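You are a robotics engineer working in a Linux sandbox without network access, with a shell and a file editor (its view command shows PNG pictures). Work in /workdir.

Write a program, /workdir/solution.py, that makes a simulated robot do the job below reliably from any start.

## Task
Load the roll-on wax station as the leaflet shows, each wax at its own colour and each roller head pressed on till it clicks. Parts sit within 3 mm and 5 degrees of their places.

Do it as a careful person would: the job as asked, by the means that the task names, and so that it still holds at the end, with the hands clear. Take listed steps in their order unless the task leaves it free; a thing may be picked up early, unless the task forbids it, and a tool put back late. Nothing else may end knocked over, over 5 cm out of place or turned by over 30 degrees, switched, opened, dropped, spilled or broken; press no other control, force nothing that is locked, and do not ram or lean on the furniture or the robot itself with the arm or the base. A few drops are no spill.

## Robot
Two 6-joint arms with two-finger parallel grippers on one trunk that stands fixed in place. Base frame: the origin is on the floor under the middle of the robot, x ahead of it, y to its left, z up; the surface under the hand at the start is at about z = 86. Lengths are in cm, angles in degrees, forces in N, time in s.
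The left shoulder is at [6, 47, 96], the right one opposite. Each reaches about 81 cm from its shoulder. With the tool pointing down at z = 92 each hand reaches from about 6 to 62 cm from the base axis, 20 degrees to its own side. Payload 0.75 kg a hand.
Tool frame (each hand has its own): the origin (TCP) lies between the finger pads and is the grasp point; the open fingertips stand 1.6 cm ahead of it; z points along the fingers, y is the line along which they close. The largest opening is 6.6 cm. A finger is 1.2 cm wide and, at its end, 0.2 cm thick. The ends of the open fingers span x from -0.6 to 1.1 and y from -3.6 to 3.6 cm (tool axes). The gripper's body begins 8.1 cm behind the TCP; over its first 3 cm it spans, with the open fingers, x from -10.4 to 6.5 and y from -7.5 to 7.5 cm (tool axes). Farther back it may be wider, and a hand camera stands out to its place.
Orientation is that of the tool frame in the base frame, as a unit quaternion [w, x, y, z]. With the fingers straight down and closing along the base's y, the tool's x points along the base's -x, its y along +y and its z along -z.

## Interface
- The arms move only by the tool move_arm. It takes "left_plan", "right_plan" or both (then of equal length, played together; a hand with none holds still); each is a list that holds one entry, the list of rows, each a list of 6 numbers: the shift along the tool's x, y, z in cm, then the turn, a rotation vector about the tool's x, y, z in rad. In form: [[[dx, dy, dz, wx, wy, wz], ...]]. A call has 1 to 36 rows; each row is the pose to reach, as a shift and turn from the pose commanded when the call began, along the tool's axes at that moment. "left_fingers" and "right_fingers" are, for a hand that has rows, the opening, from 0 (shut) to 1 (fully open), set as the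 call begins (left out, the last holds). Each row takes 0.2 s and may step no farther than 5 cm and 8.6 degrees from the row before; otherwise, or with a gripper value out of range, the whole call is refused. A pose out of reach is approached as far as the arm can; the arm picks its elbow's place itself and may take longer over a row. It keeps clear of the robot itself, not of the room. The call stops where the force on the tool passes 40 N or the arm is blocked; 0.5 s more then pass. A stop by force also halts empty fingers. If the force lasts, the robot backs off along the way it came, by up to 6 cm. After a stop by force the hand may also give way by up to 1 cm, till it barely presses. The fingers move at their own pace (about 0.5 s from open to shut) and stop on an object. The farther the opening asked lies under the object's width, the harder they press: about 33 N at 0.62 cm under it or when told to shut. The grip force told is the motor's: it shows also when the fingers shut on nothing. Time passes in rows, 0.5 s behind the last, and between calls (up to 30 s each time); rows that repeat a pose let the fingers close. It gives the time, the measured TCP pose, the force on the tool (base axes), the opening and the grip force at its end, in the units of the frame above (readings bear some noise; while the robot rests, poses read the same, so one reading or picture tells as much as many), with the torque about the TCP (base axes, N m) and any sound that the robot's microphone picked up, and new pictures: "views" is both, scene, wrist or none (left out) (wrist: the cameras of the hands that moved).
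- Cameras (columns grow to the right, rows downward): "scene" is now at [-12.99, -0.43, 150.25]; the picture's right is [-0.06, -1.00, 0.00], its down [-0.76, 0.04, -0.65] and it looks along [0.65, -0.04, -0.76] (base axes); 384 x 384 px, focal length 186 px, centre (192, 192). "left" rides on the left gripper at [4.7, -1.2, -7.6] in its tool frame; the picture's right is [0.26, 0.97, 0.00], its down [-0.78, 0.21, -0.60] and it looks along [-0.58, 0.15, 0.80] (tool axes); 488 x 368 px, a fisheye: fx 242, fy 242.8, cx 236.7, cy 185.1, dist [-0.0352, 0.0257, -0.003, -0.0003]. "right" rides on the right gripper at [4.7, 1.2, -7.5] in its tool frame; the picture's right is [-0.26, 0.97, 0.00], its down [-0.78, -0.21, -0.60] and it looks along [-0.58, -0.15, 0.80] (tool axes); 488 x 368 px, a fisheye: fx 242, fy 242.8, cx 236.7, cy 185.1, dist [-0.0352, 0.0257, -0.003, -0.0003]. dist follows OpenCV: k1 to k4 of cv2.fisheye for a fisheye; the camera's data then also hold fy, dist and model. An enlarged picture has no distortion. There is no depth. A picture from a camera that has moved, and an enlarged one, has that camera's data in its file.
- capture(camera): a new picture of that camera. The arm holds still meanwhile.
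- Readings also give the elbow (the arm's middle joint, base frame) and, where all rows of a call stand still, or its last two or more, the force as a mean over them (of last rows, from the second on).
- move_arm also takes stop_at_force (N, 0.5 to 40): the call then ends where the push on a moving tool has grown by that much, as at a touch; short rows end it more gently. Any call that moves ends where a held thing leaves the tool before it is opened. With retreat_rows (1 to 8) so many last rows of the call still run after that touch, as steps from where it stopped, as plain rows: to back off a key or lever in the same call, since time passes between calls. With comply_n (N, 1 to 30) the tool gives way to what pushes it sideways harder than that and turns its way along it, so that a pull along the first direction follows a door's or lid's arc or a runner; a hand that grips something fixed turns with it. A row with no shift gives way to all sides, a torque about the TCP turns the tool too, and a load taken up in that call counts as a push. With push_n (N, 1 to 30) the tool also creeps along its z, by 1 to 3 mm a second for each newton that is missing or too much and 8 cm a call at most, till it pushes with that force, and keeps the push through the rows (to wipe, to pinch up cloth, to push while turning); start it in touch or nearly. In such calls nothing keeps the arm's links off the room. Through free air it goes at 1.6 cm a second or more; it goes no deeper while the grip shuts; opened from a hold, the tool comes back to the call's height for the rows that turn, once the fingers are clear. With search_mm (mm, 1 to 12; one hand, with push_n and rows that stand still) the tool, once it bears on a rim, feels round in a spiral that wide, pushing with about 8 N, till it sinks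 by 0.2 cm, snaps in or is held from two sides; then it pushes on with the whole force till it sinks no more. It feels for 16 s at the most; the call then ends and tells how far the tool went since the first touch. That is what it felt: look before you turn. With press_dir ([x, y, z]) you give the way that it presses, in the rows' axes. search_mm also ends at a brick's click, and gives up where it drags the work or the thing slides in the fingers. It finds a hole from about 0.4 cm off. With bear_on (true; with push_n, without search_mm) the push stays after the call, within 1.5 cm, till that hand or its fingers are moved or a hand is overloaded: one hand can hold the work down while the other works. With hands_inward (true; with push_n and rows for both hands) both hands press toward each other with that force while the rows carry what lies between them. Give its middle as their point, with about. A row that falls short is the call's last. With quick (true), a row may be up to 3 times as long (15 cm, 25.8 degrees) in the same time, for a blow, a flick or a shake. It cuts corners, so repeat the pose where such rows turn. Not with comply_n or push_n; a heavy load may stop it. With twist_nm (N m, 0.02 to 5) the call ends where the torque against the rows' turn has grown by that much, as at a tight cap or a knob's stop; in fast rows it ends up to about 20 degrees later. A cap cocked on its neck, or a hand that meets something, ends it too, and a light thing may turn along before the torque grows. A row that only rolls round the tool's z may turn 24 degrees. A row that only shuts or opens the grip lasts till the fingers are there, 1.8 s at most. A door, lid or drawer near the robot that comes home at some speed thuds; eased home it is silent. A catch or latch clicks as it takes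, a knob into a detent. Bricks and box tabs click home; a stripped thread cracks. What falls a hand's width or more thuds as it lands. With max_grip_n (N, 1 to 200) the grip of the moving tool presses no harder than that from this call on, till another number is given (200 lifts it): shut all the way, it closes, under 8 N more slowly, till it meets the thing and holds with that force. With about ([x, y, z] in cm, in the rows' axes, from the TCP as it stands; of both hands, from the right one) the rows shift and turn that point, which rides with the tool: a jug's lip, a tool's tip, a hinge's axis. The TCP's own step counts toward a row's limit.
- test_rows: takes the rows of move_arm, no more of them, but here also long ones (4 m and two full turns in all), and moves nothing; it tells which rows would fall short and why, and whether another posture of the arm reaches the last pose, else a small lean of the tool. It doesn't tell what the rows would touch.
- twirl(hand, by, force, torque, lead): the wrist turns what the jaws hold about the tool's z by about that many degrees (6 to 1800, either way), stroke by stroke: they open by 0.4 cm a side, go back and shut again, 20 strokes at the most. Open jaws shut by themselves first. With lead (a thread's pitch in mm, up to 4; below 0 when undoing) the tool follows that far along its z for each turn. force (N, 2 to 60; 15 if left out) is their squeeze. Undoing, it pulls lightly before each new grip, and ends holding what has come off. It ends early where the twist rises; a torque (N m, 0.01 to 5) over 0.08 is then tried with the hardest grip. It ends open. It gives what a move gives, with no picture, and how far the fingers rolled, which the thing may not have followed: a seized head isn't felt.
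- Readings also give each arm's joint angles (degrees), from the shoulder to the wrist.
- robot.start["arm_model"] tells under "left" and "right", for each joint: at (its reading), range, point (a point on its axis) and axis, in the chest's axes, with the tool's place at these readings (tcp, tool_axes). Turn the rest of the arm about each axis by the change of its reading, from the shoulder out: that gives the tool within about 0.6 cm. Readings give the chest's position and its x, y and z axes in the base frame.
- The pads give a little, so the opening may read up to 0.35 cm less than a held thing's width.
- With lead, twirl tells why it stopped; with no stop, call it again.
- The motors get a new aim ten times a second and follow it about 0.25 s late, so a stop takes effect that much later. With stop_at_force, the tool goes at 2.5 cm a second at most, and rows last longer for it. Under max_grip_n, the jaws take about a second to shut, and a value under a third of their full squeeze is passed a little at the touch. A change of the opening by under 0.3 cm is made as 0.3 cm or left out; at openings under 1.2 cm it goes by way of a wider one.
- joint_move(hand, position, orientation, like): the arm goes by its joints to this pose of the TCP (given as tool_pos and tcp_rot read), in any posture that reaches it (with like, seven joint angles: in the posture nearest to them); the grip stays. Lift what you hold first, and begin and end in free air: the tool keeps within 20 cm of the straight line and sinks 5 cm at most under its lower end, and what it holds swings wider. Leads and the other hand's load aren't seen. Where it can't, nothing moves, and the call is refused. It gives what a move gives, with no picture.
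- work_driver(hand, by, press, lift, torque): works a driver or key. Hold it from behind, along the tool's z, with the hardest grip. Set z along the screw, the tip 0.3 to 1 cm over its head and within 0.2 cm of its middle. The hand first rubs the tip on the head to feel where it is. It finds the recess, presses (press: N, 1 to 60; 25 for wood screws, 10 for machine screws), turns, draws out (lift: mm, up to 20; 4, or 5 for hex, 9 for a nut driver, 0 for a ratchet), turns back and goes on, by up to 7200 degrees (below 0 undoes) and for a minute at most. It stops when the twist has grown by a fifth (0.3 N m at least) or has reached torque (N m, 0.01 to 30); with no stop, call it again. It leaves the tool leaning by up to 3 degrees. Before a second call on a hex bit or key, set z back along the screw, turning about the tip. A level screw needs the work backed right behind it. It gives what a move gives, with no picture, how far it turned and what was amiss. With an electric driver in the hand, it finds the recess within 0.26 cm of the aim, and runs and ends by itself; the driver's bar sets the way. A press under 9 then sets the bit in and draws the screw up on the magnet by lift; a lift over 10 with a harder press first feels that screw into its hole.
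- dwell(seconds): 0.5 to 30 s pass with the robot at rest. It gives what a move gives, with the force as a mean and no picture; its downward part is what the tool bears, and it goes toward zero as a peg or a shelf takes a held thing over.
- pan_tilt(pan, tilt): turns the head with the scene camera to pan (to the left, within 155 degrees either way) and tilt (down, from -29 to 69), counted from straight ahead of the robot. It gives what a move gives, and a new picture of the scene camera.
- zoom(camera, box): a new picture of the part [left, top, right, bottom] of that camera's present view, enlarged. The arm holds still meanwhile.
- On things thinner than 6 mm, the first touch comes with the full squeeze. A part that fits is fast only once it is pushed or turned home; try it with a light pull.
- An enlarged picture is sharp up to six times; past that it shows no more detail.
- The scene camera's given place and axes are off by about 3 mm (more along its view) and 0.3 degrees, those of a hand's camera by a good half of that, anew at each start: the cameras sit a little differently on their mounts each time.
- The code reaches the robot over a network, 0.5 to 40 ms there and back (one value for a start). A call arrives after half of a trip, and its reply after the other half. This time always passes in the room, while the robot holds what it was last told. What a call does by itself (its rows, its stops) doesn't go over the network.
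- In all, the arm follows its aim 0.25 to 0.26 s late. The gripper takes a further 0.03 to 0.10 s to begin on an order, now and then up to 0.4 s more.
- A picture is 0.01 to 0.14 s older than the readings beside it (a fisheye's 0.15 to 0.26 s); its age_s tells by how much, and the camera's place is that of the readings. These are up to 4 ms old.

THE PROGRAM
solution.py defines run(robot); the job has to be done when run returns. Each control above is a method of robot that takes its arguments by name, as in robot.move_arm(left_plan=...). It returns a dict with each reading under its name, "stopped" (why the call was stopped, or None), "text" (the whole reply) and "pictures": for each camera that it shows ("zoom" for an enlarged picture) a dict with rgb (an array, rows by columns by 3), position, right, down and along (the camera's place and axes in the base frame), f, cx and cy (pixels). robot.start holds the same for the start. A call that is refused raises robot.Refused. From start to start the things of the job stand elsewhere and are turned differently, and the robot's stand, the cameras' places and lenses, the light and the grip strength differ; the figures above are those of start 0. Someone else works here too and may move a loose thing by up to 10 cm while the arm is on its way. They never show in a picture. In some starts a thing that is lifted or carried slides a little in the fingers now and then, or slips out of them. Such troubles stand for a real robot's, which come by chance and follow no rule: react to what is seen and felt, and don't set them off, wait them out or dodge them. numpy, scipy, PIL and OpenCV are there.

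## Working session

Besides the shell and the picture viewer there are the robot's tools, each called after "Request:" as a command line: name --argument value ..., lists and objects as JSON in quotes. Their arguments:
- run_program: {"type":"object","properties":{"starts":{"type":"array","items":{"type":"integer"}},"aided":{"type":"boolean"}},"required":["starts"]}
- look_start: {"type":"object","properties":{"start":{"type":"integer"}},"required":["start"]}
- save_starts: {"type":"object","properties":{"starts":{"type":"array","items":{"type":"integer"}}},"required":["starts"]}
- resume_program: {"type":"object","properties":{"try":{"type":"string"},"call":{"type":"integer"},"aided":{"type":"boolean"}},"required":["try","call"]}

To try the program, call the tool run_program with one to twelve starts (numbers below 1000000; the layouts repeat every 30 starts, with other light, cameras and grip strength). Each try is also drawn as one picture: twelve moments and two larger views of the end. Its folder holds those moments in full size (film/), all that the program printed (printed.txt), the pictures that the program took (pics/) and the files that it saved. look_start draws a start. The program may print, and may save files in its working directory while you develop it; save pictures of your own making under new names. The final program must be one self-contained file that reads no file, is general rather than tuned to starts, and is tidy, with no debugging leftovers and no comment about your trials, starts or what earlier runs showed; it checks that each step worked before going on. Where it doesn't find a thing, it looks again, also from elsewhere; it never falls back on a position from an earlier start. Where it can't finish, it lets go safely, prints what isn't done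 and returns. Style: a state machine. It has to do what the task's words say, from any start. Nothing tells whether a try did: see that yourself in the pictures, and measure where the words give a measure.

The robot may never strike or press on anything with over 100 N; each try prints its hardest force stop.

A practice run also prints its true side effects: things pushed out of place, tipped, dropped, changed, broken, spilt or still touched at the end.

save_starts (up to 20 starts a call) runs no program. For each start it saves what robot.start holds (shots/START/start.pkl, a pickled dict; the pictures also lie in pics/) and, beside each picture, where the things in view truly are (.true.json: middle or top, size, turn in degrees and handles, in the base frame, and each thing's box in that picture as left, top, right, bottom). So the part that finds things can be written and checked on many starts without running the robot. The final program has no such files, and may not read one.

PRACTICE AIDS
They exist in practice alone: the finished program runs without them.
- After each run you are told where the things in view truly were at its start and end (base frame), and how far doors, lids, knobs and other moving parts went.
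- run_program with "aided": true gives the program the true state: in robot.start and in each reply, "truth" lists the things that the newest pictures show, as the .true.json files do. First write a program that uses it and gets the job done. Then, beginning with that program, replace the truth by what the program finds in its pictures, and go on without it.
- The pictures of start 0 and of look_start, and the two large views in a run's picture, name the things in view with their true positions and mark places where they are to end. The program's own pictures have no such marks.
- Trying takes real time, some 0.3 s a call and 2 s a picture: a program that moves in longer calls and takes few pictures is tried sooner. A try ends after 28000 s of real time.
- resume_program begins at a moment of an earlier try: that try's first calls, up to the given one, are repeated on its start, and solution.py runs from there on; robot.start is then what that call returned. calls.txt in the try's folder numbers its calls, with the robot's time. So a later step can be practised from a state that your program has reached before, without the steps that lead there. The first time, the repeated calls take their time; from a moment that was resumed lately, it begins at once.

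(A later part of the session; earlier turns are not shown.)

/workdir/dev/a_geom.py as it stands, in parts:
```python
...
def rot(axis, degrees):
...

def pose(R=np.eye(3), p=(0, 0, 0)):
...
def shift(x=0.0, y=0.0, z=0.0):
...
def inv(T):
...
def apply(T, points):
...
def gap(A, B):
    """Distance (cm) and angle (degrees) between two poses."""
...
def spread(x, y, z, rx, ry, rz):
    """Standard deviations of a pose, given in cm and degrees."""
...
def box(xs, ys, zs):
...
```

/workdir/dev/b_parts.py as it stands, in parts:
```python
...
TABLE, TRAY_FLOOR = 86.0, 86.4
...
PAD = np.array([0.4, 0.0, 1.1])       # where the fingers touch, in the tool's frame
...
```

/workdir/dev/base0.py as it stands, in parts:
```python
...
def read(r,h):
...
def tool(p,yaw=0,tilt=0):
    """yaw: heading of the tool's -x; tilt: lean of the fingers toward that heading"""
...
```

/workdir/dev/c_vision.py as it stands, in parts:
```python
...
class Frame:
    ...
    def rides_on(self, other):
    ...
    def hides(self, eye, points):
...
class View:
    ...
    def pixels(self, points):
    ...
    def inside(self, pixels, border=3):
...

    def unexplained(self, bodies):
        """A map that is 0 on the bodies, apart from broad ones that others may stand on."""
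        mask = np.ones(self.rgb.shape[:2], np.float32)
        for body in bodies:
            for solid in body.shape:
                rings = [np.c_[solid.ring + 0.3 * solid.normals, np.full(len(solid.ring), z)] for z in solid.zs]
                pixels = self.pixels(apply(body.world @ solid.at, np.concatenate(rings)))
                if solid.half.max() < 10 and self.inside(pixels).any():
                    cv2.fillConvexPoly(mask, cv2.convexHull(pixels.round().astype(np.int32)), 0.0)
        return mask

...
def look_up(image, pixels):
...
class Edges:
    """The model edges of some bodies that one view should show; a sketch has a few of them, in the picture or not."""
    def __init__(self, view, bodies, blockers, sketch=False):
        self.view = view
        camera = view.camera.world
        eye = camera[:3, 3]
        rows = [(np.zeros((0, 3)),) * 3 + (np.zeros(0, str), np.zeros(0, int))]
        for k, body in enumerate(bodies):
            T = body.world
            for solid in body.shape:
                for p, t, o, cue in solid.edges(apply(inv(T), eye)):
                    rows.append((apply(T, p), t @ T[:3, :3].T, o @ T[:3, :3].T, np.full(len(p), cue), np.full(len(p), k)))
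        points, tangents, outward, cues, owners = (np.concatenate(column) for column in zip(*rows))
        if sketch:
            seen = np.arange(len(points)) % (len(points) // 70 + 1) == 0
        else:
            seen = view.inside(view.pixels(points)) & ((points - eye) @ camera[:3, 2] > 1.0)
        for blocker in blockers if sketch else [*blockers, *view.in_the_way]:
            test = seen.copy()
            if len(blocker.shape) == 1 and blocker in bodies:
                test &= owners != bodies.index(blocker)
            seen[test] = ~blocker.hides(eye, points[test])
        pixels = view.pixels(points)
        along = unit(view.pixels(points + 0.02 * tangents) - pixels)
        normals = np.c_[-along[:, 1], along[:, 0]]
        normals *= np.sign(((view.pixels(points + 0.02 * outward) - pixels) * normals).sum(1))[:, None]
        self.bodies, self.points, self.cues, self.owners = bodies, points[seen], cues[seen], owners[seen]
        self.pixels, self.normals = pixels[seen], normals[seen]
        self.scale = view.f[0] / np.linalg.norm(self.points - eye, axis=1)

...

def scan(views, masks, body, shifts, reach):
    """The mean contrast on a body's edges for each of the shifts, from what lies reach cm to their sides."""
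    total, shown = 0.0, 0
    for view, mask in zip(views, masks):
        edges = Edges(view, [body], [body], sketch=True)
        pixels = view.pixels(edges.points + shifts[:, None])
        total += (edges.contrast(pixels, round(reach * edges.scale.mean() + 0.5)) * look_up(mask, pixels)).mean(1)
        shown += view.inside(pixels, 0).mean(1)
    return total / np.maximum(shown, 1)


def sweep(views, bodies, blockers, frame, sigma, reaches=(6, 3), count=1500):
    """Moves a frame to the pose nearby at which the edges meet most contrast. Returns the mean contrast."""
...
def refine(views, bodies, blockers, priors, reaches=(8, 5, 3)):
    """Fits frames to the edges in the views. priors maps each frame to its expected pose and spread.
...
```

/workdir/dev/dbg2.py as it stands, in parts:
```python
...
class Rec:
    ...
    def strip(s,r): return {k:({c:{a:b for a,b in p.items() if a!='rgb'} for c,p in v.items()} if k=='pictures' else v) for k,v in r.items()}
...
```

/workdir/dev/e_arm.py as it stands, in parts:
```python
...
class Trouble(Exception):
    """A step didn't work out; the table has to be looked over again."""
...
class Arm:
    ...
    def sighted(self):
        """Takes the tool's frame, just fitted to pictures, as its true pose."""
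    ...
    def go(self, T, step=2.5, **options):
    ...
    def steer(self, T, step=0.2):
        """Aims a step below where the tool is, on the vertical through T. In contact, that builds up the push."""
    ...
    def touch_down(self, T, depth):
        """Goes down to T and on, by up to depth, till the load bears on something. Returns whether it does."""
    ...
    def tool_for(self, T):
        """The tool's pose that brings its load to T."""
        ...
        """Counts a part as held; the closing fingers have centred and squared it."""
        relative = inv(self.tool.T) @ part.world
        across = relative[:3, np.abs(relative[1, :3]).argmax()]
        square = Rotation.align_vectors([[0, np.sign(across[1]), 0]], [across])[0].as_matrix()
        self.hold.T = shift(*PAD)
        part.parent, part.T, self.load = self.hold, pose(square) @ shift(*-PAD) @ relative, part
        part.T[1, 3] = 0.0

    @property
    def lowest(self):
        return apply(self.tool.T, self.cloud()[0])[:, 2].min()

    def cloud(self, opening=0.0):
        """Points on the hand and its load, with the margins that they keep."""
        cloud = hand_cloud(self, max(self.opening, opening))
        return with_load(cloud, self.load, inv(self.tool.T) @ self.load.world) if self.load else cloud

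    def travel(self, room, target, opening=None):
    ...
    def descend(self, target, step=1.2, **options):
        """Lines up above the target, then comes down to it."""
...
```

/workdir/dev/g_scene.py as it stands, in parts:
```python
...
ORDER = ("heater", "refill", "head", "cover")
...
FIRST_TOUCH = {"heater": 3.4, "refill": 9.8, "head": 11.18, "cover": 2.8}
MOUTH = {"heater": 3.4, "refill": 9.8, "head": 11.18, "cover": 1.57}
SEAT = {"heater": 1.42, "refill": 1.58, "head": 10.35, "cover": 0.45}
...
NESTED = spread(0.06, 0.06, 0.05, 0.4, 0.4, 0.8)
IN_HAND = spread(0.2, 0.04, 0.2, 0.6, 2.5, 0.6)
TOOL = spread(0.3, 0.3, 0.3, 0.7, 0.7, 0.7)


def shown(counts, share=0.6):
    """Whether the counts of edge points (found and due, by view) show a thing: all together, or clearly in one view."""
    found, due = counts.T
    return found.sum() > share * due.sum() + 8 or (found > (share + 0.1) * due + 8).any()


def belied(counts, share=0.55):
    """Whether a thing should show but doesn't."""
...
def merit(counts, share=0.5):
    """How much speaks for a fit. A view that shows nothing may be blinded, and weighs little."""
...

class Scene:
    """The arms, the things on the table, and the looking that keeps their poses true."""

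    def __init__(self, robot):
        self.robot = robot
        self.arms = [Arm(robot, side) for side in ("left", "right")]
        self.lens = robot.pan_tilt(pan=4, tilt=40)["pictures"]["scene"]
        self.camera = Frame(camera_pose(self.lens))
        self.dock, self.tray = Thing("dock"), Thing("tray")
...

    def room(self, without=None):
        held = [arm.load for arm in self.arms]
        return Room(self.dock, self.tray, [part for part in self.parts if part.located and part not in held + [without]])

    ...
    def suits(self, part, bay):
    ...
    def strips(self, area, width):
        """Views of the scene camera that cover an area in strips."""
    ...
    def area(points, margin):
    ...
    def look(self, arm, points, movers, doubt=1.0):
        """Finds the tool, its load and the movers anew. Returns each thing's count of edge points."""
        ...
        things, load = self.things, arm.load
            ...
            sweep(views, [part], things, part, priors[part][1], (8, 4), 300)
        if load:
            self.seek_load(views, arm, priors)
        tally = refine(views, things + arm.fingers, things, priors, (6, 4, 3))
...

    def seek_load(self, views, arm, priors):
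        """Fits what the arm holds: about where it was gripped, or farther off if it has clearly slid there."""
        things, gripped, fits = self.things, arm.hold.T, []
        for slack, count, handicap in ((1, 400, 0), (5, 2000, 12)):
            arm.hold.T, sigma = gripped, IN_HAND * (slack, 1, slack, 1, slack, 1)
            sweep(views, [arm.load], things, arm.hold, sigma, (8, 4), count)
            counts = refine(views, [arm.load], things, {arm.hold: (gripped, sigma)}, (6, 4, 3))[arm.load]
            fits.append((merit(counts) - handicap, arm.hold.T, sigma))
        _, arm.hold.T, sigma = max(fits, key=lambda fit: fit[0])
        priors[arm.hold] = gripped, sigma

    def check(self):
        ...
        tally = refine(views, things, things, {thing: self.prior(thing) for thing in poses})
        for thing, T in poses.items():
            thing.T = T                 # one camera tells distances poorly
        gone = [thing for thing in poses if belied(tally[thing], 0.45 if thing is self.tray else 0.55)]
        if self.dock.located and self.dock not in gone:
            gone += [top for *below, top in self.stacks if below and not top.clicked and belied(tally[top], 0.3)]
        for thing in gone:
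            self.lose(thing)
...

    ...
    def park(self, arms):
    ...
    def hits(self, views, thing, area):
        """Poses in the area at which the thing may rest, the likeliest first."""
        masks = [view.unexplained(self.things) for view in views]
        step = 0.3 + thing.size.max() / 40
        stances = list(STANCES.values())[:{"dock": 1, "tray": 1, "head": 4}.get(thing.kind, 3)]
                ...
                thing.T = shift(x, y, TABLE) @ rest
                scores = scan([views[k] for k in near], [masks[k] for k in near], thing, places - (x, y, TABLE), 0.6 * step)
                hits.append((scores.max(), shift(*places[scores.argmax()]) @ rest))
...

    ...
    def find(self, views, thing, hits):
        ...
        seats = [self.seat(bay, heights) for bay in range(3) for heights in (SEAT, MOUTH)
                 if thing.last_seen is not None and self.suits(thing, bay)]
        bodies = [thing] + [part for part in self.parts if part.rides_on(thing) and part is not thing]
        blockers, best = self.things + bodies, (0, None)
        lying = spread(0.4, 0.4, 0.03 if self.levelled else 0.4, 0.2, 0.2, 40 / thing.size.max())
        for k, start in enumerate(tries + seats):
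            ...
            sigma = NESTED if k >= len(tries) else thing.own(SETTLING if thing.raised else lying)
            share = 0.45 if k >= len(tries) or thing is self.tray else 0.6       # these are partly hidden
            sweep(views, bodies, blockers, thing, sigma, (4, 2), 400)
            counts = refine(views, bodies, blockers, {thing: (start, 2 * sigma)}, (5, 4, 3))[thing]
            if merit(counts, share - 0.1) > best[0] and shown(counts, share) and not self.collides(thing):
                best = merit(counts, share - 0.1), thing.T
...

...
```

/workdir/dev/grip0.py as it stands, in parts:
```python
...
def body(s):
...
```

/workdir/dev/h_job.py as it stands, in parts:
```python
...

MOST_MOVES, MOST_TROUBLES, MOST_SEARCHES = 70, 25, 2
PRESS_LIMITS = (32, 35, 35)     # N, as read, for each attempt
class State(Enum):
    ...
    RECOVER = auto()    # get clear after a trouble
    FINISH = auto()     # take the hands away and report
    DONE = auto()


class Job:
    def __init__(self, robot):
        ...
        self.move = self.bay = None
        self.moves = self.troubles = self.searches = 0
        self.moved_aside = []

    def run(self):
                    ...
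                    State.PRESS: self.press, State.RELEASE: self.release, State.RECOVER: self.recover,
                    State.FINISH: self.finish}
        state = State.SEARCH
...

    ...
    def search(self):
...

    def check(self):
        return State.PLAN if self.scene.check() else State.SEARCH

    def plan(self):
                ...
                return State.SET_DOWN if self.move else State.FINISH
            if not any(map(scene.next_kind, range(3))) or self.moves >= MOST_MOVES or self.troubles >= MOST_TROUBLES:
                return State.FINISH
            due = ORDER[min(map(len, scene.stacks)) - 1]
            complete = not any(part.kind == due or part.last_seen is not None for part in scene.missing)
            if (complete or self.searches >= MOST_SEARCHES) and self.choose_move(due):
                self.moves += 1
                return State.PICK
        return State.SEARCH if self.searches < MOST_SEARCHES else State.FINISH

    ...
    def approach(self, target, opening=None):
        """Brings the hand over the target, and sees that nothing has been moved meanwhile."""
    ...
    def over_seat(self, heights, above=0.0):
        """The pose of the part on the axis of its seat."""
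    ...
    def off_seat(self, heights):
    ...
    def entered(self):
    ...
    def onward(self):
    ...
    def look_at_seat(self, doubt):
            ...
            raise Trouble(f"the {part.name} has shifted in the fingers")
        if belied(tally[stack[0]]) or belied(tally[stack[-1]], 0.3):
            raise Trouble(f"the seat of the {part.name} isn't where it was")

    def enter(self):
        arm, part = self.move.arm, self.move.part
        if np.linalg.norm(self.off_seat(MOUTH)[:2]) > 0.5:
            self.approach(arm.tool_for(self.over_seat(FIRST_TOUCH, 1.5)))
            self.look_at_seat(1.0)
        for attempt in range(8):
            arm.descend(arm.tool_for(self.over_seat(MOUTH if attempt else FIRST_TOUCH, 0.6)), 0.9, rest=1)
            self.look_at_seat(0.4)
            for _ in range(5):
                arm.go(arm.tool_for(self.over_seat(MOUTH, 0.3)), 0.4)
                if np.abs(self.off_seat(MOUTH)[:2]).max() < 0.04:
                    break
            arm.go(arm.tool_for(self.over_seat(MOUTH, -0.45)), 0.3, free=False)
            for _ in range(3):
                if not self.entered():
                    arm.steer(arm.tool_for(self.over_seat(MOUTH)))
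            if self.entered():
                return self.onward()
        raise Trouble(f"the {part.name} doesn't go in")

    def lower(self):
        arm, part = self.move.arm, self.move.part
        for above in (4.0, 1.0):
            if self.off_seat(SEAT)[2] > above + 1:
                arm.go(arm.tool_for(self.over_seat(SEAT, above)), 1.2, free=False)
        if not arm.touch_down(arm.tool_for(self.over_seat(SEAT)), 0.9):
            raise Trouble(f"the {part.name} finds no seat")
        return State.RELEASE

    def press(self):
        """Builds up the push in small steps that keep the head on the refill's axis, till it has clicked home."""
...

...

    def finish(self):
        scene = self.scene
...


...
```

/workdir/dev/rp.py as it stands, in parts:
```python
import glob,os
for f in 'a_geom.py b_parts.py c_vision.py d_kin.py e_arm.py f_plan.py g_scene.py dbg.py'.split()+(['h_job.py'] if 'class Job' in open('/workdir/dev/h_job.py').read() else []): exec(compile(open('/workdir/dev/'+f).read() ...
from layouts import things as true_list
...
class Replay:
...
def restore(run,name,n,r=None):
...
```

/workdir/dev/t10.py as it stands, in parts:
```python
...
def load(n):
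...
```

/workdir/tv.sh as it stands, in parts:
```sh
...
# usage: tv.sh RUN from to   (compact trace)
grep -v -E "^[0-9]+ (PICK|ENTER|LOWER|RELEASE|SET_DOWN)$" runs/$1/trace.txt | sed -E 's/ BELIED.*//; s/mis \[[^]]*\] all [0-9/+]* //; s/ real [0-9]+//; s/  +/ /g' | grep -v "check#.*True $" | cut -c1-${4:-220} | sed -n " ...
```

View /workdir/v/a.png

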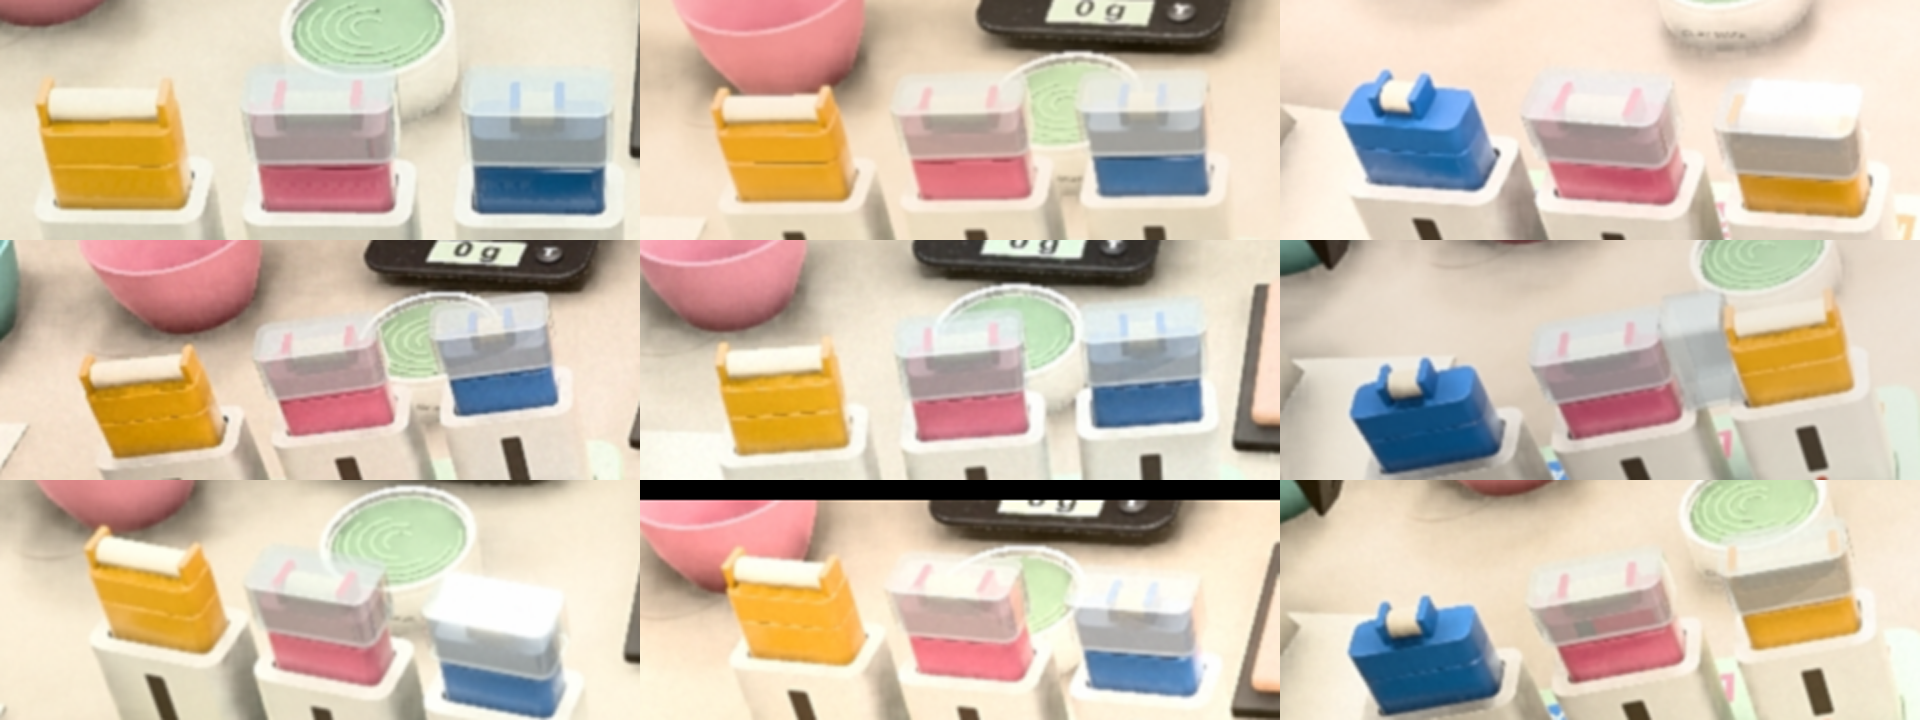

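```bash
cd /workdir/dev; mkdir -p old/v16; cp [a-h]_*.py dbg*.py old/v16/; python3 - <<'E'
import re
def sub(f,a,b,n=1):
    s=open(f).read(); assert s.count(a)>=1,(f,a); open(f,'w').write(s.replace(a,b) if n==0 else s.replace(a,b,n))
# vision: scan with riders
sub('c_vision.py','''def scan(views, masks, body, shifts, reach):
    """The mean contrast on a body's edges for each of the shifts, from what lies reach cm to their sides."""''',
'''def scan(views, masks, bodies, shifts, reach):
    """The mean contrast on the bodies' edges for each of the shifts, from what lies reach cm to their sides."""''')
sub('c_vision.py','edges = Edges(view, [body], [body], sketch=True)','edges = Edges(view, bodies, bodies, sketch=True)')
sub('c_vision.py','(len(points) // 70 + 1)','(len(points) // (40 + 30 * len(bodies)) + 1)')
sub('c_vision.py','''    def unexplained(self, bodies):''','''    def saturation(self, points):
        """The median saturation at the points, or None if the robot or the picture's border hides most of them."""
        seen = self.inside(self.pixels(points))
        for frame in self.in_the_way:
            seen &= ~frame.hides(self.camera.world[:3, 3], points)
        if seen.mean() < 0.6:
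            return None
        colours = look_up(self.rgb, self.pixels(points[seen]))
        return np.median(np.ptp(colours, axis=1) / (colours.max(1) + 1))

    def unexplained(self, bodies):''')
g='g_scene.py'
sub(g,'''IN_HAND = spread(0.2, 0.04, 0.2, 0.6, 2.5, 0.6)
''','''IN_HAND = spread(0.12, 0.04, 0.12, 0.6, 1.5, 0.6)
SLID = spread(0.15, 0.04, 0.6, 0.6, 2.0, 0.6)
KNOCKED = spread(0.8, 0.04, 0.8, 0.6, 12.0, 0.6)
''')
sub(g,'''class Scene:''','''def backing(tally, thing):
    """The counts of a thing, with those of the heaters that stand in it."""
    return sum(counts for body, counts in tally.items() if body is thing or body.parent is thing)


def bare(views, head):
    """Whether a head shows as vivid as the refill under it; through a cover it looks pale."""
    for view in views:
        front = 1.08 * np.sign(apply(inv(head.world), view.camera.world[:3, 3])[1])
        above, below = (view.saturation(apply(head.world, box(np.linspace(-1.8, 1.8, 9), [front], [z]))) for z in (0.8, -0.6))
        if above and below and above > 0.7 * below:
            return True
    return False


class Scene:''')
sub(g,'''        """Fits what the arm holds: about where it was gripped, or farther off if it has clearly slid there."""
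        things, gripped, fits = self.things, arm.hold.T, []
        for slack, count, handicap in ((1, 400, 0), (5, 2000, 12)):
            arm.hold.T, sigma = gripped, IN_HAND * (slack, 1, slack, 1, slack, 1)
            sweep(views, [arm.load], things, arm.hold, sigma, (8, 4), count)
            counts = refine(views, [arm.load], things, {arm.hold: (gripped, sigma)}, (6, 4, 3))[arm.load]
            fits.append((merit(counts) - handicap, arm.hold.T, sigma))
        _, arm.hold.T, sigma = max(fits, key=lambda fit: fit[0])
        priors[arm.hold] = gripped, sigma
''','''        """Fits what the arm holds: about where it was gripped, unless it has clearly slid down or been knocked."""
        arm.plumb_hold()
        things, gripped, fits = self.things, arm.hold.T, []
        for drop, sigma, count, handicap in ((0, IN_HAND, 300, 0), (1, SLID, 600, 8), (0, KNOCKED, 2000, 25)):
            arm.hold.T = expected = gripped @ shift(z=drop)
            sweep(views, [arm.load], things, arm.hold, sigma, (8, 4), count)
            counts = refine(views, [arm.load], things, {arm.hold: (expected, sigma)}, (6, 4, 3))[arm.load]
            fits.append((merit(counts) - handicap, arm.hold.T, (expected, sigma)))
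        _, arm.hold.T, priors[arm.hold] = max(fits, key=lambda fit: fit[0])
''')
sub(g,'''        gone = [thing for thing in poses if belied(tally[thing], 0.45 if thing is self.tray else 0.55)]
        if self.dock.located and self.dock not in gone:
            gone += [top for *below, top in self.stacks if below and not top.clicked and belied(tally[top], 0.3)]
''','''        gone = [thing for thing in poses if belied(backing(tally, thing), 0.55 if thing.kind in ORDER else 0.45)]
        if self.dock.located and self.dock not in gone:
            gone += [top for *below, top in self.stacks if below and not top.clicked
                     and (bare(views, top.parent) if top.kind == "cover" else belied(tally[top], 0.3))]
''')
sub(g,'''    def room(self, without=None):''','''    def with_riders(self, thing):
        return [thing] + [part for part in self.parts if part.rides_on(thing) and part is not thing]

    def room(self, without=None):''')
sub(g,'''scores = scan([views[k] for k in near], [masks[k] for k in near], thing, places - (x, y, TABLE), 0.6 * step)''',
'''scores = scan([views[k] for k in near], [masks[k] for k in near], bodies, places - (x, y, TABLE), 0.6 * step)''')
sub(g,'''        masks = [view.unexplained(self.things) for view in views]
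''','''        masks, bodies = [view.unexplained(self.things) for view in views], self.with_riders(thing)
''')
sub(g,'''                 if thing.last_seen is not None and self.suits(thing, bay)]
        bodies = [thing] + [part for part in self.parts if part.rides_on(thing) and part is not thing]
''','''                 if thing.last_seen is not None and self.suits(thing, bay)
                 and not (thing.kind == "cover" and bare(views, self.stacks[bay][-1]))]
        bodies = self.with_riders(thing)
''')
sub(g,'''            counts = refine(views, bodies, blockers, {thing: (start, 2 * sigma)}, (5, 4, 3))[thing]
''','''            counts = backing(refine(views, bodies, blockers, {thing: (start, 2 * sigma)}, (5, 4, 3)), thing)
''')
sub(g,'''            share = 0.45 if k >= len(tries) or thing is self.tray else 0.6       # these are partly hidden
''','''            share = 0.45 if k >= len(tries) or thing.kind not in ORDER else 0.6       # these are partly hidden
''')
sub('e_arm.py','''    @property
    def lowest(self):''','''    def plumb_hold(self):
        """Turns the frame that the load rides on so that its z points down, which is the way that the load slides."""
        world, down = self.load.world, -self.tool.T[2, :3]
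        self.hold.T = pose(rot("y", np.degrees(np.arctan2(down[0], down[2]))), PAD)
        self.load.T = inv(self.hold.world) @ world

    @property
    def lowest(self):''')
h='h_job.py'
sub(h,'belied(tally[stack[0]]) or','belied(backing(tally, stack[0]), 0.45) or')
sub(h,'''        if not arm.touch_down(arm.tool_for(self.over_seat(SEAT)), 0.9):
            raise Trouble(f"the {part.name} finds no seat")
''','''        if not arm.touch_down(arm.tool_for(self.over_seat(SEAT)), 0.9) or abs(self.off_seat(SEAT)[2]) > 0.35:
            raise Trouble(f"the {part.name} doesn't come to rest on its seat")
''')
sub(h,'''    FINISH = auto() ''','''    VERIFY = auto()     # look the finished station over, with the hands away
    FINISH = auto() ''')
sub(h,'''                    State.FINISH: self.finish}''','''                    State.VERIFY: self.verify, State.FINISH: self.finish}''')
sub(h,'''            if not any(map(scene.next_kind, range(3))) or self.moves >= MOST_MOVES or self.troubles >= MOST_TROUBLES:
                return State.FINISH
''','''            if not any(map(scene.next_kind, range(3))):
                return State.VERIFY
            if self.moves >= MOST_MOVES or self.troubles >= MOST_TROUBLES:
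                return State.FINISH
''')
sub(h,'''    def finish(self):''','''    def verify(self):
        self.scene.park(self.scene.arms)
        if not self.scene.check():
            raise Trouble("something is out of place")
        return State.FINISH

    def finish(self):''')
E
cd ..; for f in runs/016*/trace.txt; do awk '/ MOVE /{k=($3=="heater"||$3=="cover")?$3:$4} /steer|go \[/{l=$0} / RELEASE$/{match(l,/\[[^]]*\]/); split(substr(l,RSTART+1,RLENGTH-2),a," "); print k,a[3]}' $f; done | python3 -c "
import sys,collections
d=collections.defaultdict(list)
for l in sys.stdin: k,z=l.split(); d[k].append(round(float(z)+dict(heater=1.98,refill=8.22,head=.83,cover=1.12)[k],2))
for k,v in d.items(): print(k,sorted(v))"
cd dev; cat > u2.py <<'E'
exec(open('rp.py').read())
import sys
for n in (0,2,4,6,7,8,9,13,14):
    r=Replay(f'016_start{n}'); r.snaps=pickle.load(open(r.dir+'/snaps.pkl','rb')); out={4:[],5:[]}
    for k in [s[1] for s in r.snaps if s[0]=='check' and max(len(x) for x in s[4]['stacks'])==5]:
        sc,_=restore(None,'check',k,r)
        views=sc.strips(sc.area([t.corners for t in sc.things],1),28)
        for st in sc.stacks:
            head=st[3]
            for view in views:
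                front = 1.08 * np.sign(apply(inv(head.world), view.camera.world[:3, 3])[1])
                a,b=(view.saturation(apply(head.world, box(np.linspace(-1.8, 1.8, 9), [front], [z]))) for z in (0.8, -0.6))
                if a and b: out[len(st)].append((round(float(a/b),2),round(float(b),2),k,head.colour[0]))
    print(n,'bare',sorted(out[4])[:3],'covered',sorted(out[5])[-3:],len(out[5]))
E
OMP_NUM_THREADS=1 python3 u2.py
```

```text
heater [-0.05, -0.04, -0.04, -0.04, -0.04, -0.03, -0.03, -0.02, -0.02, -0.02, -0.02, -0.01, -0.01, -0.01, -0.01, -0.01, -0.01, 0.0, 0.0, 0.01, 0.02, 0.02, 0.02, 0.03, 0.03, 0.04, 0.05, 0.08, 0.14, 1.83]
refill [-0.01, -0.01, 0.0, 0.01, 0.02, 0.02, 0.04, 0.05, 0.05, 0.05, 0.05, 0.05, 0.05, 0.05, 0.05, 0.05, 0.06, 0.06, 0.07, 0.07, 0.08, 0.09, 0.09, 0.09, 0.09, 0.12, 0.13, 0.14]
head [-0.13, -0.08, -0.07, -0.05, -0.04, -0.02, -0.02, -0.02, -0.01, -0.01, -0.01, 0.0, 0.0, 0.0, 0.0, 0.0, 0.01, 0.01, 0.01, 0.01, 0.02, 0.02, 0.02, 0.02, 0.03, 0.03, 0.1]
cover [-0.06, -0.04, -0.04, -0.04, -0.04, -0.03, -0.03, -0.03, -0.02, -0.02, 0.0, 0.0, 0.0, 0.0, 0.01, 0.03, 0.03, 0.04, 0.04, 0.04, 0.04, 0.05, 0.08, 0.09, 0.09, 0.14, 0.76]
0 bare [(0.98, 0.92, 152, 'h'), (0.98, 0.93, 140, 'h'), (0.98, 0.96, 137, 'h')] covered [(0.22, 0.51, 157, 'r'), (0.23, 0.51, 164, 'r'), (0.24, 0.5, 152, 'r')] 24
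2 bare [(1.03, 0.83, 136, 'h'), (1.03, 0.83, 138, 'h'), (1.04, 0.82, 123, 'h')] covered [(0.42, 0.48, 144, 'r'), (0.42, 0.49, 148, 'r'), (0.43, 0.48, 136, 'r')] 29
4 bare [(0.97, 0.53, 122, 'r'), (0.97, 0.53, 127, 'r'), (0.97, 0.55, 121, 'r')] covered [(0.26, 0.56, 143, 'r'), (0.26, 0.56, 147, 'r'), (0.27, 0.55, 140, 'r')] 18
6 bare [(0.97, 0.98, 118, 'h'), (0.97, 0.98, 120, 'h'), (0.97, 0.99, 131, 'h')] covered [(0.34, 0.5, 131, 'r'), (0.34, 0.5, 143, 'r'), (0.34, 0.51, 133, 'r')] 29
7 bare [(0.96, 0.92, 164, 'h'), (0.97, 0.91, 162, 'h'), (0.97, 0.91, 175, 'h')] covered [(0.23, 0.47, 177, 'r'), (0.24, 0.47, 175, 'r'), (0.24, 0.47, 187, 'r')] 29
8 bare [(0.92, 0.9, 82, 'a'), (0.92, 0.9, 91, 'a'), (0.92, 0.9, 101, 'a')] covered [(1.08, 0.81, 131, 'h'), (1.08, 0.81, 134, 'h'), (1.09, 0.8, 131, 'h')] 41
9 bare [(1.01, 0.84, 137, 'h'), (1.02, 0.83, 140, 'h'), (1.02, 0.83, 148, 'h')] covered [(0.34, 0.46, 150, 'r'), (0.34, 0.46, 153, 'r'), (0.34, 0.46, 156, 'r')] 18
13 bare [(0.99, 0.79, 120, 'h'), (0.99, 0.8, 117, 'h'), (0.99, 0.8, 128, 'h')] covered [(0.4, 0.49, 130, 'r'), (0.41, 0.49, 128, 'r'), (0.41, 0.49, 133, 'r')] 29
14 bare [(0.91, 0.9, 138, 'a'), (0.92, 0.86, 125, 'a'), (0.92, 0.87, 129, 'a')] covered [(0.5, 0.55, 130, 'r'), (0.51, 0.54, 138, 'r'), (0.51, 0.54, 142, 'r')] 29
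```

```bash
cd /workdir; for f in runs/016*/trace.txt; do awk -v f=$f '/ MOVE /{k=($3=="heater"||$3=="cover")?$3:$4} /steer|go \[/{l=$0} / RELEASE$/{match(l,/\[[^]]*\]/); split(substr(l,RSTART+1,RLENGTH-2),a," "); if(k=="heater"&&a[3]>-1) print f,NR,l}' $f; done
cd dev; cat > u3.py <<'E'
exec(open('rp.py').read())
import sys
for n in sys.argv[2:]:
    r=Replay(f'{sys.argv[1]}_start{n}'); r.snaps=pickle.load(open(r.dir+'/snaps.pkl','rb'))
    for k in [s[1] for s in r.snaps if s[0]=='look' and s[4]['arms'][s[3][0]][4] is not None]:
        sc,args=restore(None,'look',k,r); arm=args[0]; T0=inv(arm.tool.T)@arm.load.world
        rec=[]; _m=merit
        def merit(c,*a): rec.append(_m(c,*a)); return rec[-1]
        t=sc.look(*args); merit=_m
        T1=inv(arm.tool.T)@arm.load.world
        d=apply(T1,apply(inv(T0),PAD))-PAD; dw=arm.tool.T[:3,:3]@d
        w=int(np.argmax(np.array(rec[:3])-(0,8,25)))
        print(n,k,arm.load.kind,'win',w,'merits',np.round(rec[:3]),'d',d.round(2),'dz',dw[2].round(2),'ang',round(gap(T0,T1)[1],1),t[arm.load].ravel(),flush=True)
E
(OMP_NUM_THREADS=1 python3 u3.py 016 0 2 4 6 7 > /tmp/u3a.txt 2>&1 &) ; OMP_NUM_THREADS=1 timeout 560 python3 u3.py 016 8 9 13 14 > /tmp/u3b.txt 2>&1; wc -l /tmp/u3?.txt
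```

```text
runs/016_start7/trace.txt 38 235     go [.33 -.39 -.15 -1.52 -1.03 .08] F [3.7 .4 14.1] w 3.62
  139 /tmp/u3a.txt
  138 /tmp/u3b.txt
  277 total
```

```bash
cd /workdir; sed -n '14,62p' runs/016_start7/trace.txt | sed -E 's/mis \[[^]]*\] all [0-9/+]* //; s/ real [0-9]+//; s/  +/ /g' | cut -c1-230; sleep 100; cat /tmp/u3?.txt | grep -v "win 0" ; echo; cat /tmp/u3?.txt | python3 -c "
import sys,re,numpy as np
R=[]
for l in sys.stdin:
    if 'win 0' not in l: continue
    m=np.array(re.search(r'merits \[(.*?)\]',l)[1].split(),float); d=np.array(re.search(r' d \[(.*?)\]',l)[1].split(),float)
    R.append((m[1]-m[0],m[2]-m[0],np.linalg.norm(d),l.strip()))
for k in range(3):
    print('--'); [print(r[3]) for r in sorted(R,key=lambda r:-r[k])[:5]]
"
```

```text
175 look#10 r | heater [.01 .02 -0][.1 -.1 0] 155/157+122/127 | tool [.07 .06 -.02][.3 .1 0] 60/95+84/95
179 SET_DOWN
188 check#11 True hheat:133/292 hheat:2/3
188 look#12 r | tool [.41 .1 -.32][.4 .2 -.5] 28/70+65/90 | hold [-.04 -.01 .08][-.1 -.4 .2] 146/154+144/148
192 go [-.08 .06 .37 .4 -.26 .06] F [2 1.4 3.4] w 3.62
193 steer [-.19 -.05 .02 .04 .31 -.09] F [-10 -15.1 -.4] w 3.62
194 steer [-.13 -.01 .03 -.24 .34 -.02] F [-11.4 -15 .9] w 3.62
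194 steer [.05 .17 .01 .14 -.12 .36] F [-3.9 -5.9 4.1] w 3.62
195 steer [.17 .3 -.01 .4 -.1 -.41] F [7.3 9.2 8.7] w 3.62
196 go [.14 .26 .01 .4 -.1 -.4] F [-5.3 -6 -1.6] w 3.62
199 look#13 r | heater [-.16 .02 .01][-.2 -0 -.3] 157/166+149/155 | tool [-0 -.03 .05][-.2 .1 .2] 39/95+80/95
199 check#14 True 
199 MOVE heater [37.1 8.72 90.91] left final [49.05 11.52 87.42] tilt 30 w 3.7 cost 0.6 call 58
199 PICK
215 check#15 True 
215 look#16 l | heater [.01 -.01 -.04][.1 0 -.1] 168/168+200/205 | tool [.27 -.17 .13][-.2 -.1 -.2] 52/88+64/73
220 ENTER
224 check#17 True 
224 look#18 l | dock [-.01 -.02 .02][-.1 -0 0] 87/90+397/429 | tool [.05 .02 -.06][.1 -0 -.2] 5/32+16/24 | hold [-.03 .02 .05][-.3 -.1 -.2] 164/168+137/147
227 look#19 l | dock [.01 .01 .01][-.1 0 0] 99/108+385/425 | tool [0 .04 -.02][.2 .1 .1] 1/32+24/24 | hold [.01 0 -0][-.1 -0 -.1] 161/166+137/147
233 go [.31 -.21 .02 -.29 -.65 -.41] F [8.2 -4 2.1] w 3.62
234 steer [.12 -.08 -.23 -.26 -.09 .11] F [13.2 -6.5 4.6] w 3.62
234 LOWER
235 go [.33 -.39 -.15 -1.52 -1.03 .08] F [3.7 .4 14.1] w 3.62
235 RELEASE
236 go [.31 -.39 -.15 -1.5 -1.05 -.01] F [-3.1 1.6 -5.2] w 3.62
239 look#20 l | heater [-.05 -.02 -.04][0 .1 -.1] 152/157+152/156 | tool [.01 .02 0][.1 .1 -.2] 45/88+51/54 BELIED cover 11/35+0/0
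239 check#21 True 
239 MOVE heater [51.57 -22.28 91.3] right to [36.97 8.58 86] tilt 40 w 3.7 cost 10.5 call 92
239 PICK
255 check#22 True 
255 look#23 r | heater [0 -.03 -.01][-.1 -.1 -.3] 117/126+166/172 | tool [-.08 .08 .18][.2 -0 .1] 46/88+95/95
261 SET_DOWN
272 check#24 True hheat:2/3
272 look#25 r | tool [.03 -.07 .02][.1 -.1 -.1] 21/60+72/91 | hold [-0 -.01 .07][.5 -.5 -0] 153/168+149/149
275 go [.15 .04 .44 .04 -.04 -.36] F [12 15.8 -2.4] w 3.62
276 steer [-.04 -.04 .06 -.04 -.02 -.07] F [13.4 16.8 -2.6] w 3.62
276 steer [-.06 .08 .1 .23 -.17 .15] F [10.3 13 -.9] w 3.62
277 steer [-.05 .11 .13 .31 -.3 .28] F [7.3 9.2 -2.5] w 3.62
278 steer [-.05 .11 .13 .34 -.27 .21] F [7.4 11 -1.6] w 3.62
278 steer [-.08 -.02 .11 .04 .05 -.03] F [-1.2 -1.3 -2.7] w 3.62
279 steer [-.07 -.02 .11 .04 .05 -.03] F [.5 .3 -.4] w 3.62
280 steer [-.01 .06 .12 .15 -.2 -.04] F [2.2 3.9 .5] w 3.62
281 steer [-.05 -.01 .14 .15 .06 .23] F [-4.9 -6.2 -1.7] w 3.62
281 steer [.16 -.16 .1 -.04 -.17 -.12] F [-10.6 -14.1 -2] w 3.62
282 steer [.23 -.06 -.04 -.04 -.12 -.28] F [-10.2 -14.5 -1.2] w 3.62
283 steer [.18 .03 -.04 .07 .08 -.11] F [-6.4 -7.8 1] w 3.62
284 steer [.26 .23 -.05 .52 -.03 -.48] F [6.4 6.6 7.1] w 3.62
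284 go [.2 .14 -.04 .38 -.01 -.3] F [.3 .4 -7] w 3.62
0 58 refill win 1 merits [50 106 106] d [1.25 .03 1.21] dz -1.73 ang 1.3 [127 170 161 161]
2 69 refill win 1 merits [38 74 76] d [-.09 .03 -.17] dz 0.19 ang 0.5 [85 121 129 129]
4 59 refill win 1 merits [73 94 94] d [-.04 .05 0] dz 0.01 ang 1.5 [126 170 150 160]
4 105 head win 1 merits [5 33 4] d [-.08 .01 .07] dz -0.04 ang 0.7 [82 96 43 43]
7 171 cover win 1 merits [50 60 48] d [-.11 .02 .07] dz -0.01 ang 0.7 [69 80 68 89]
8 45 refill win 1 merits [8 59 60] d [-.04 .04 -.11] dz 0.12 ang 0.1 [88 130 140 141]
14 100 head win 1 merits [7 22 4] d [-.2 .02 -.46] dz 0.5 ang 1.2 [25 90 70 72]

--
4 53 refill win 0 merits [94 102 102] d [.02 0 -.01] dz 0.0 ang 0.1 [121 170 146 160]
0 73 refill win 0 merits [101 107 103] d [-0 -.01 -.02] dz 0.02 ang 0.3 [103 123 140 159]
6 61 refill win 0 merits [81 87 86] d [-.01 0 -.08] dz 0.08 ang 1.2 [112 171 158 161]
9 37 heater win 0 merits [12 18 26] d [-.01 -0 .18] dz -0.11 ang 2.2 [94 161 0 0]
8 72 head win 0 merits [28 33 28] d [-.04 0 -.15] dz 0.15 ang 0.5 [73 94 74 78]
--
8 96 cover win 0 merits [10 14 32] d [-.33 0 .08] dz 0.03 ang 0.4 [52 83 9 16]
8 116 cover win 0 merits [10 13 27] d [-.34 -.01 .15] dz -0.03 ang 1.0 [51 83 9 16]
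9 37 heater win 0 merits [12 18 26] d [-.01 -0 .18] dz -0.11 ang 2.2 [94 161 0 0]
8 106 cover win 0 merits [14 12 26] d [.34 .06 -.39] dz 0.25 ang 6.6 [47 91 37 68]
9 111 head win 0 merits [22 22 33] d [-.06 0 .07] dz -0.01 ang 0.1 [85 125 0 0]
--
0 30 heater win 0 merits [110 105 110] d [.14 .03 .68] dz -0.69 ang 0.4 [150 167 147 156]
13 15 heater win 0 merits [146 148 148] d [.2 .02 .66] dz -0.67 ang 0.8 [152 166 159 174]
13 56 refill win 0 merits [75 78 76] d [.44 -.01 -.34] dz 0.19 ang 2.4 [69 131 155 156]
8 106 cover win 0 merits [14 12 26] d [.34 .06 -.39] dz 0.25 ang 6.6 [47 91 37 68]
14 8 heater win 0 merits [91 93 94] d [.14 .03 .43] dz -0.45 ang 0.0 [157 167 129 153]
```

```bash
cd /workdir/dev; cat > ed.py <<'E'
def sub(f,a,b,n=1):
    s=open(f).read(); assert s.count(a)>=1,(f,a); open(f,'w').write(s.replace(a,b) if n==0 else s.replace(a,b,n))
def between(f,a,b,new):
    s=open(f).read(); i=s.index(a); j=s.index(b,i); open(f,'w').write(s[:i]+new+s[j:])
E
python3 - <<'E'
from ed import *
g='g_scene.py'
between(g,'        if load:\n            self.seek_load','    def check(self):','''        tally = self.fit_with_load(views, arm, priors) if load else refine(views, things + arm.fingers, things, priors, NEAR)
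        arm.sighted()
        return tally

    def fit_with_load(self, views, arm, priors):
        """Fits all with the load where it was gripped, unless it has clearly slid down or been knocked."""
        arm.plumb_hold()
        things, start, fits = self.things, {frame: frame.T for frame in [*priors, arm.hold]}, []
        for drop, sigma, count, handicap in SHIFTS_IN_HAND:
            restore_poses(start)
            arm.hold.T = expected = arm.hold.T @ shift(z=drop)
            if count:
                sweep(views, [arm.load], things, arm.hold, sigma, (8, 4), count)
            tally = refine(views, things + arm.fingers, things, {**priors, arm.hold: (expected, sigma)}, NEAR)
            fits.append((merit(sum(tally.values()), 0.5) - handicap, tally, {frame: frame.T for frame in start}))
        _, tally, poses = max(fits, key=lambda fit: fit[0])
        restore_poses(poses)
        return tally

''')
between(g,'IN_HAND = ','TOOL = ','')
sub(g,'''TOOL = spread(0.3, 0.3, 0.3, 0.7, 0.7, 0.7)
''','''TOOL = spread(0.3, 0.3, 0.3, 0.7, 0.7, 0.7)
NEAR = (6, 4, 3)                                        # px within which edges are sought
# How a load may have moved in the fingers: its drop and spread, the poses to try, and how much must speak for it.
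SHIFTS_IN_HAND = ((0.0, spread(0.12, 0.04, 0.12, 0.6, 1.5, 0.6), 0, 0),
                  (0.0, spread(0.15, 0.04, 0.15, 0.6, 2.0, 0.6), 300, 5),
                  (1.0, spread(0.15, 0.04, 0.6, 0.6, 2.0, 0.6), 600, 8),
                  (0.0, spread(0.8, 0.04, 0.8, 0.6, 12.0, 0.6), 2000, 20))
''')
sub(g,'''def backing(tally, thing):''','''def restore_poses(poses):
    for frame, T in poses.items():
        frame.T = T


def backing(tally, thing):''')
sub(g,'''        for thing, T in poses.items():
            thing.T = T                 # one camera tells distances poorly
''','''        restore_poses(poses)            # one camera tells distances poorly
''')
h='h_job.py'
between(h,'    def enter(self):','    def press(self):','''    def enter(self):
        arm, part = self.move.arm, self.move.part
        self.attempts += 1
        if self.attempts > MOST_ATTEMPTS:
            raise Trouble(f"the {part.name} doesn't go in")
        if self.attempts == 1:
            self.approach(arm.tool_for(self.over_seat(FIRST_TOUCH, 1.5)))
            self.look_at_seat(1.0)
        arm.descend(arm.tool_for(self.over_seat(FIRST_TOUCH if self.attempts % 2 else MOUTH, 0.6)), 0.9, rest=1)
        self.look_at_seat(0.4)
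        for _ in range(5):
            arm.go(arm.tool_for(self.over_seat(MOUTH, 0.3)), 0.4)
            if np.abs(self.off_seat(MOUTH)[:2]).max() < 0.04:
                break
        arm.go(arm.tool_for(self.over_seat(MOUTH, -0.45)), 0.3, free=False)
        for _ in range(4):
            if self.off_seat(MOUTH)[2] > -0.35 and arm.force[2] < 12:
                arm.steer(arm.tool_for(self.over_seat(MOUTH)))
        return self.onward() if self.entered() else State.ENTER

    def lower(self):
        arm = self.move.arm
        for above in (4.0, 1.0):
            if self.off_seat(SEAT)[2] > above + 1:
                arm.go(arm.tool_for(self.over_seat(SEAT, above)), 1.2, free=False)
        if arm.touch_down(arm.tool_for(self.over_seat(SEAT)), 0.9) and abs(self.off_seat(SEAT)[2]) < 0.35:
            return State.RELEASE
        return State.ENTER

''')
sub(h,'MOST_MOVES, MOST_TROUBLES, MOST_SEARCHES = 70, 25, 2','MOST_MOVES, MOST_ATTEMPTS, MOST_TROUBLES, MOST_SEARCHES = 70, 6, 25, 2')
sub(h,'self.moves = self.troubles = self.searches = 0','self.moves = self.attempts = self.troubles = self.searches = 0')
sub(h,'''                self.moves += 1
''','''                self.moves, self.attempts = self.moves + 1, 0
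''')
E
cat > u3.py <<'E'
exec(open('rp.py').read())
import sys
rng=np.random.default_rng(1)
for n in sys.argv[2:]:
    r=Replay(f'{sys.argv[1]}_start{n}'); r.snaps=pickle.load(open(r.dir+'/snaps.pkl','rb'))
    for k in [s[1] for s in r.snaps if s[0]=='look' and s[4]['arms'][s[3][0]][4] is not None]:
      base=None
      for fake in (0,rng.uniform(.25,2)) if rng.random()<.35 else (0,):
        sc,args=restore(None,'look',k,r); arm=args[0]; T0=inv(arm.tool.T)@arm.load.world
        arm.load.T=inv(arm.hold.world)@shift(z=fake)@arm.load.world
        rec=[]; _m=merit; t0=time.time()
        def merit(c,*a): rec.append(_m(c,*a)); return rec[-1]
        t=sc.look(*args); merit=_m
        T1=inv(arm.tool.T)@arm.load.world
        d=apply(T1,apply(inv(T0),PAD))-PAD; dw=arm.tool.T[:3,:3]@d
        w=int(np.argmax(np.array(rec[:4])-(0,5,8,20)))
        if fake: print(n,k,arm.load.kind,'FAKE',round(fake,2),'win',w,'merits',np.round(np.array(rec[:4])-rec[0]),'err',(arm.load.middle-base).round(2),flush=True)
        else: print(n,k,arm.load.kind,'win',w,'merits',np.round(np.array(rec[:4])-rec[0]),'d',d.round(2),'dz',dw[2].round(2),'ang',round(gap(T0,T1)[1],1),t[arm.load].ravel(),f'{time.time()-t0:.1f}s',flush=True); base=arm.load.middle
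E
(OMP_NUM_THREADS=1 python3 u3.py 016 0 2 4 6 7 > /tmp/u3a.txt 2>&1 &) ; OMP_NUM_THREADS=1 python3 u3.py 016 8 9 13 14 > /tmp/u3b.txt 2>&1; wc -l /tmp/u3?.txt
```

```text
  189 /tmp/u3a.txt
  189 /tmp/u3b.txt
  378 total
```

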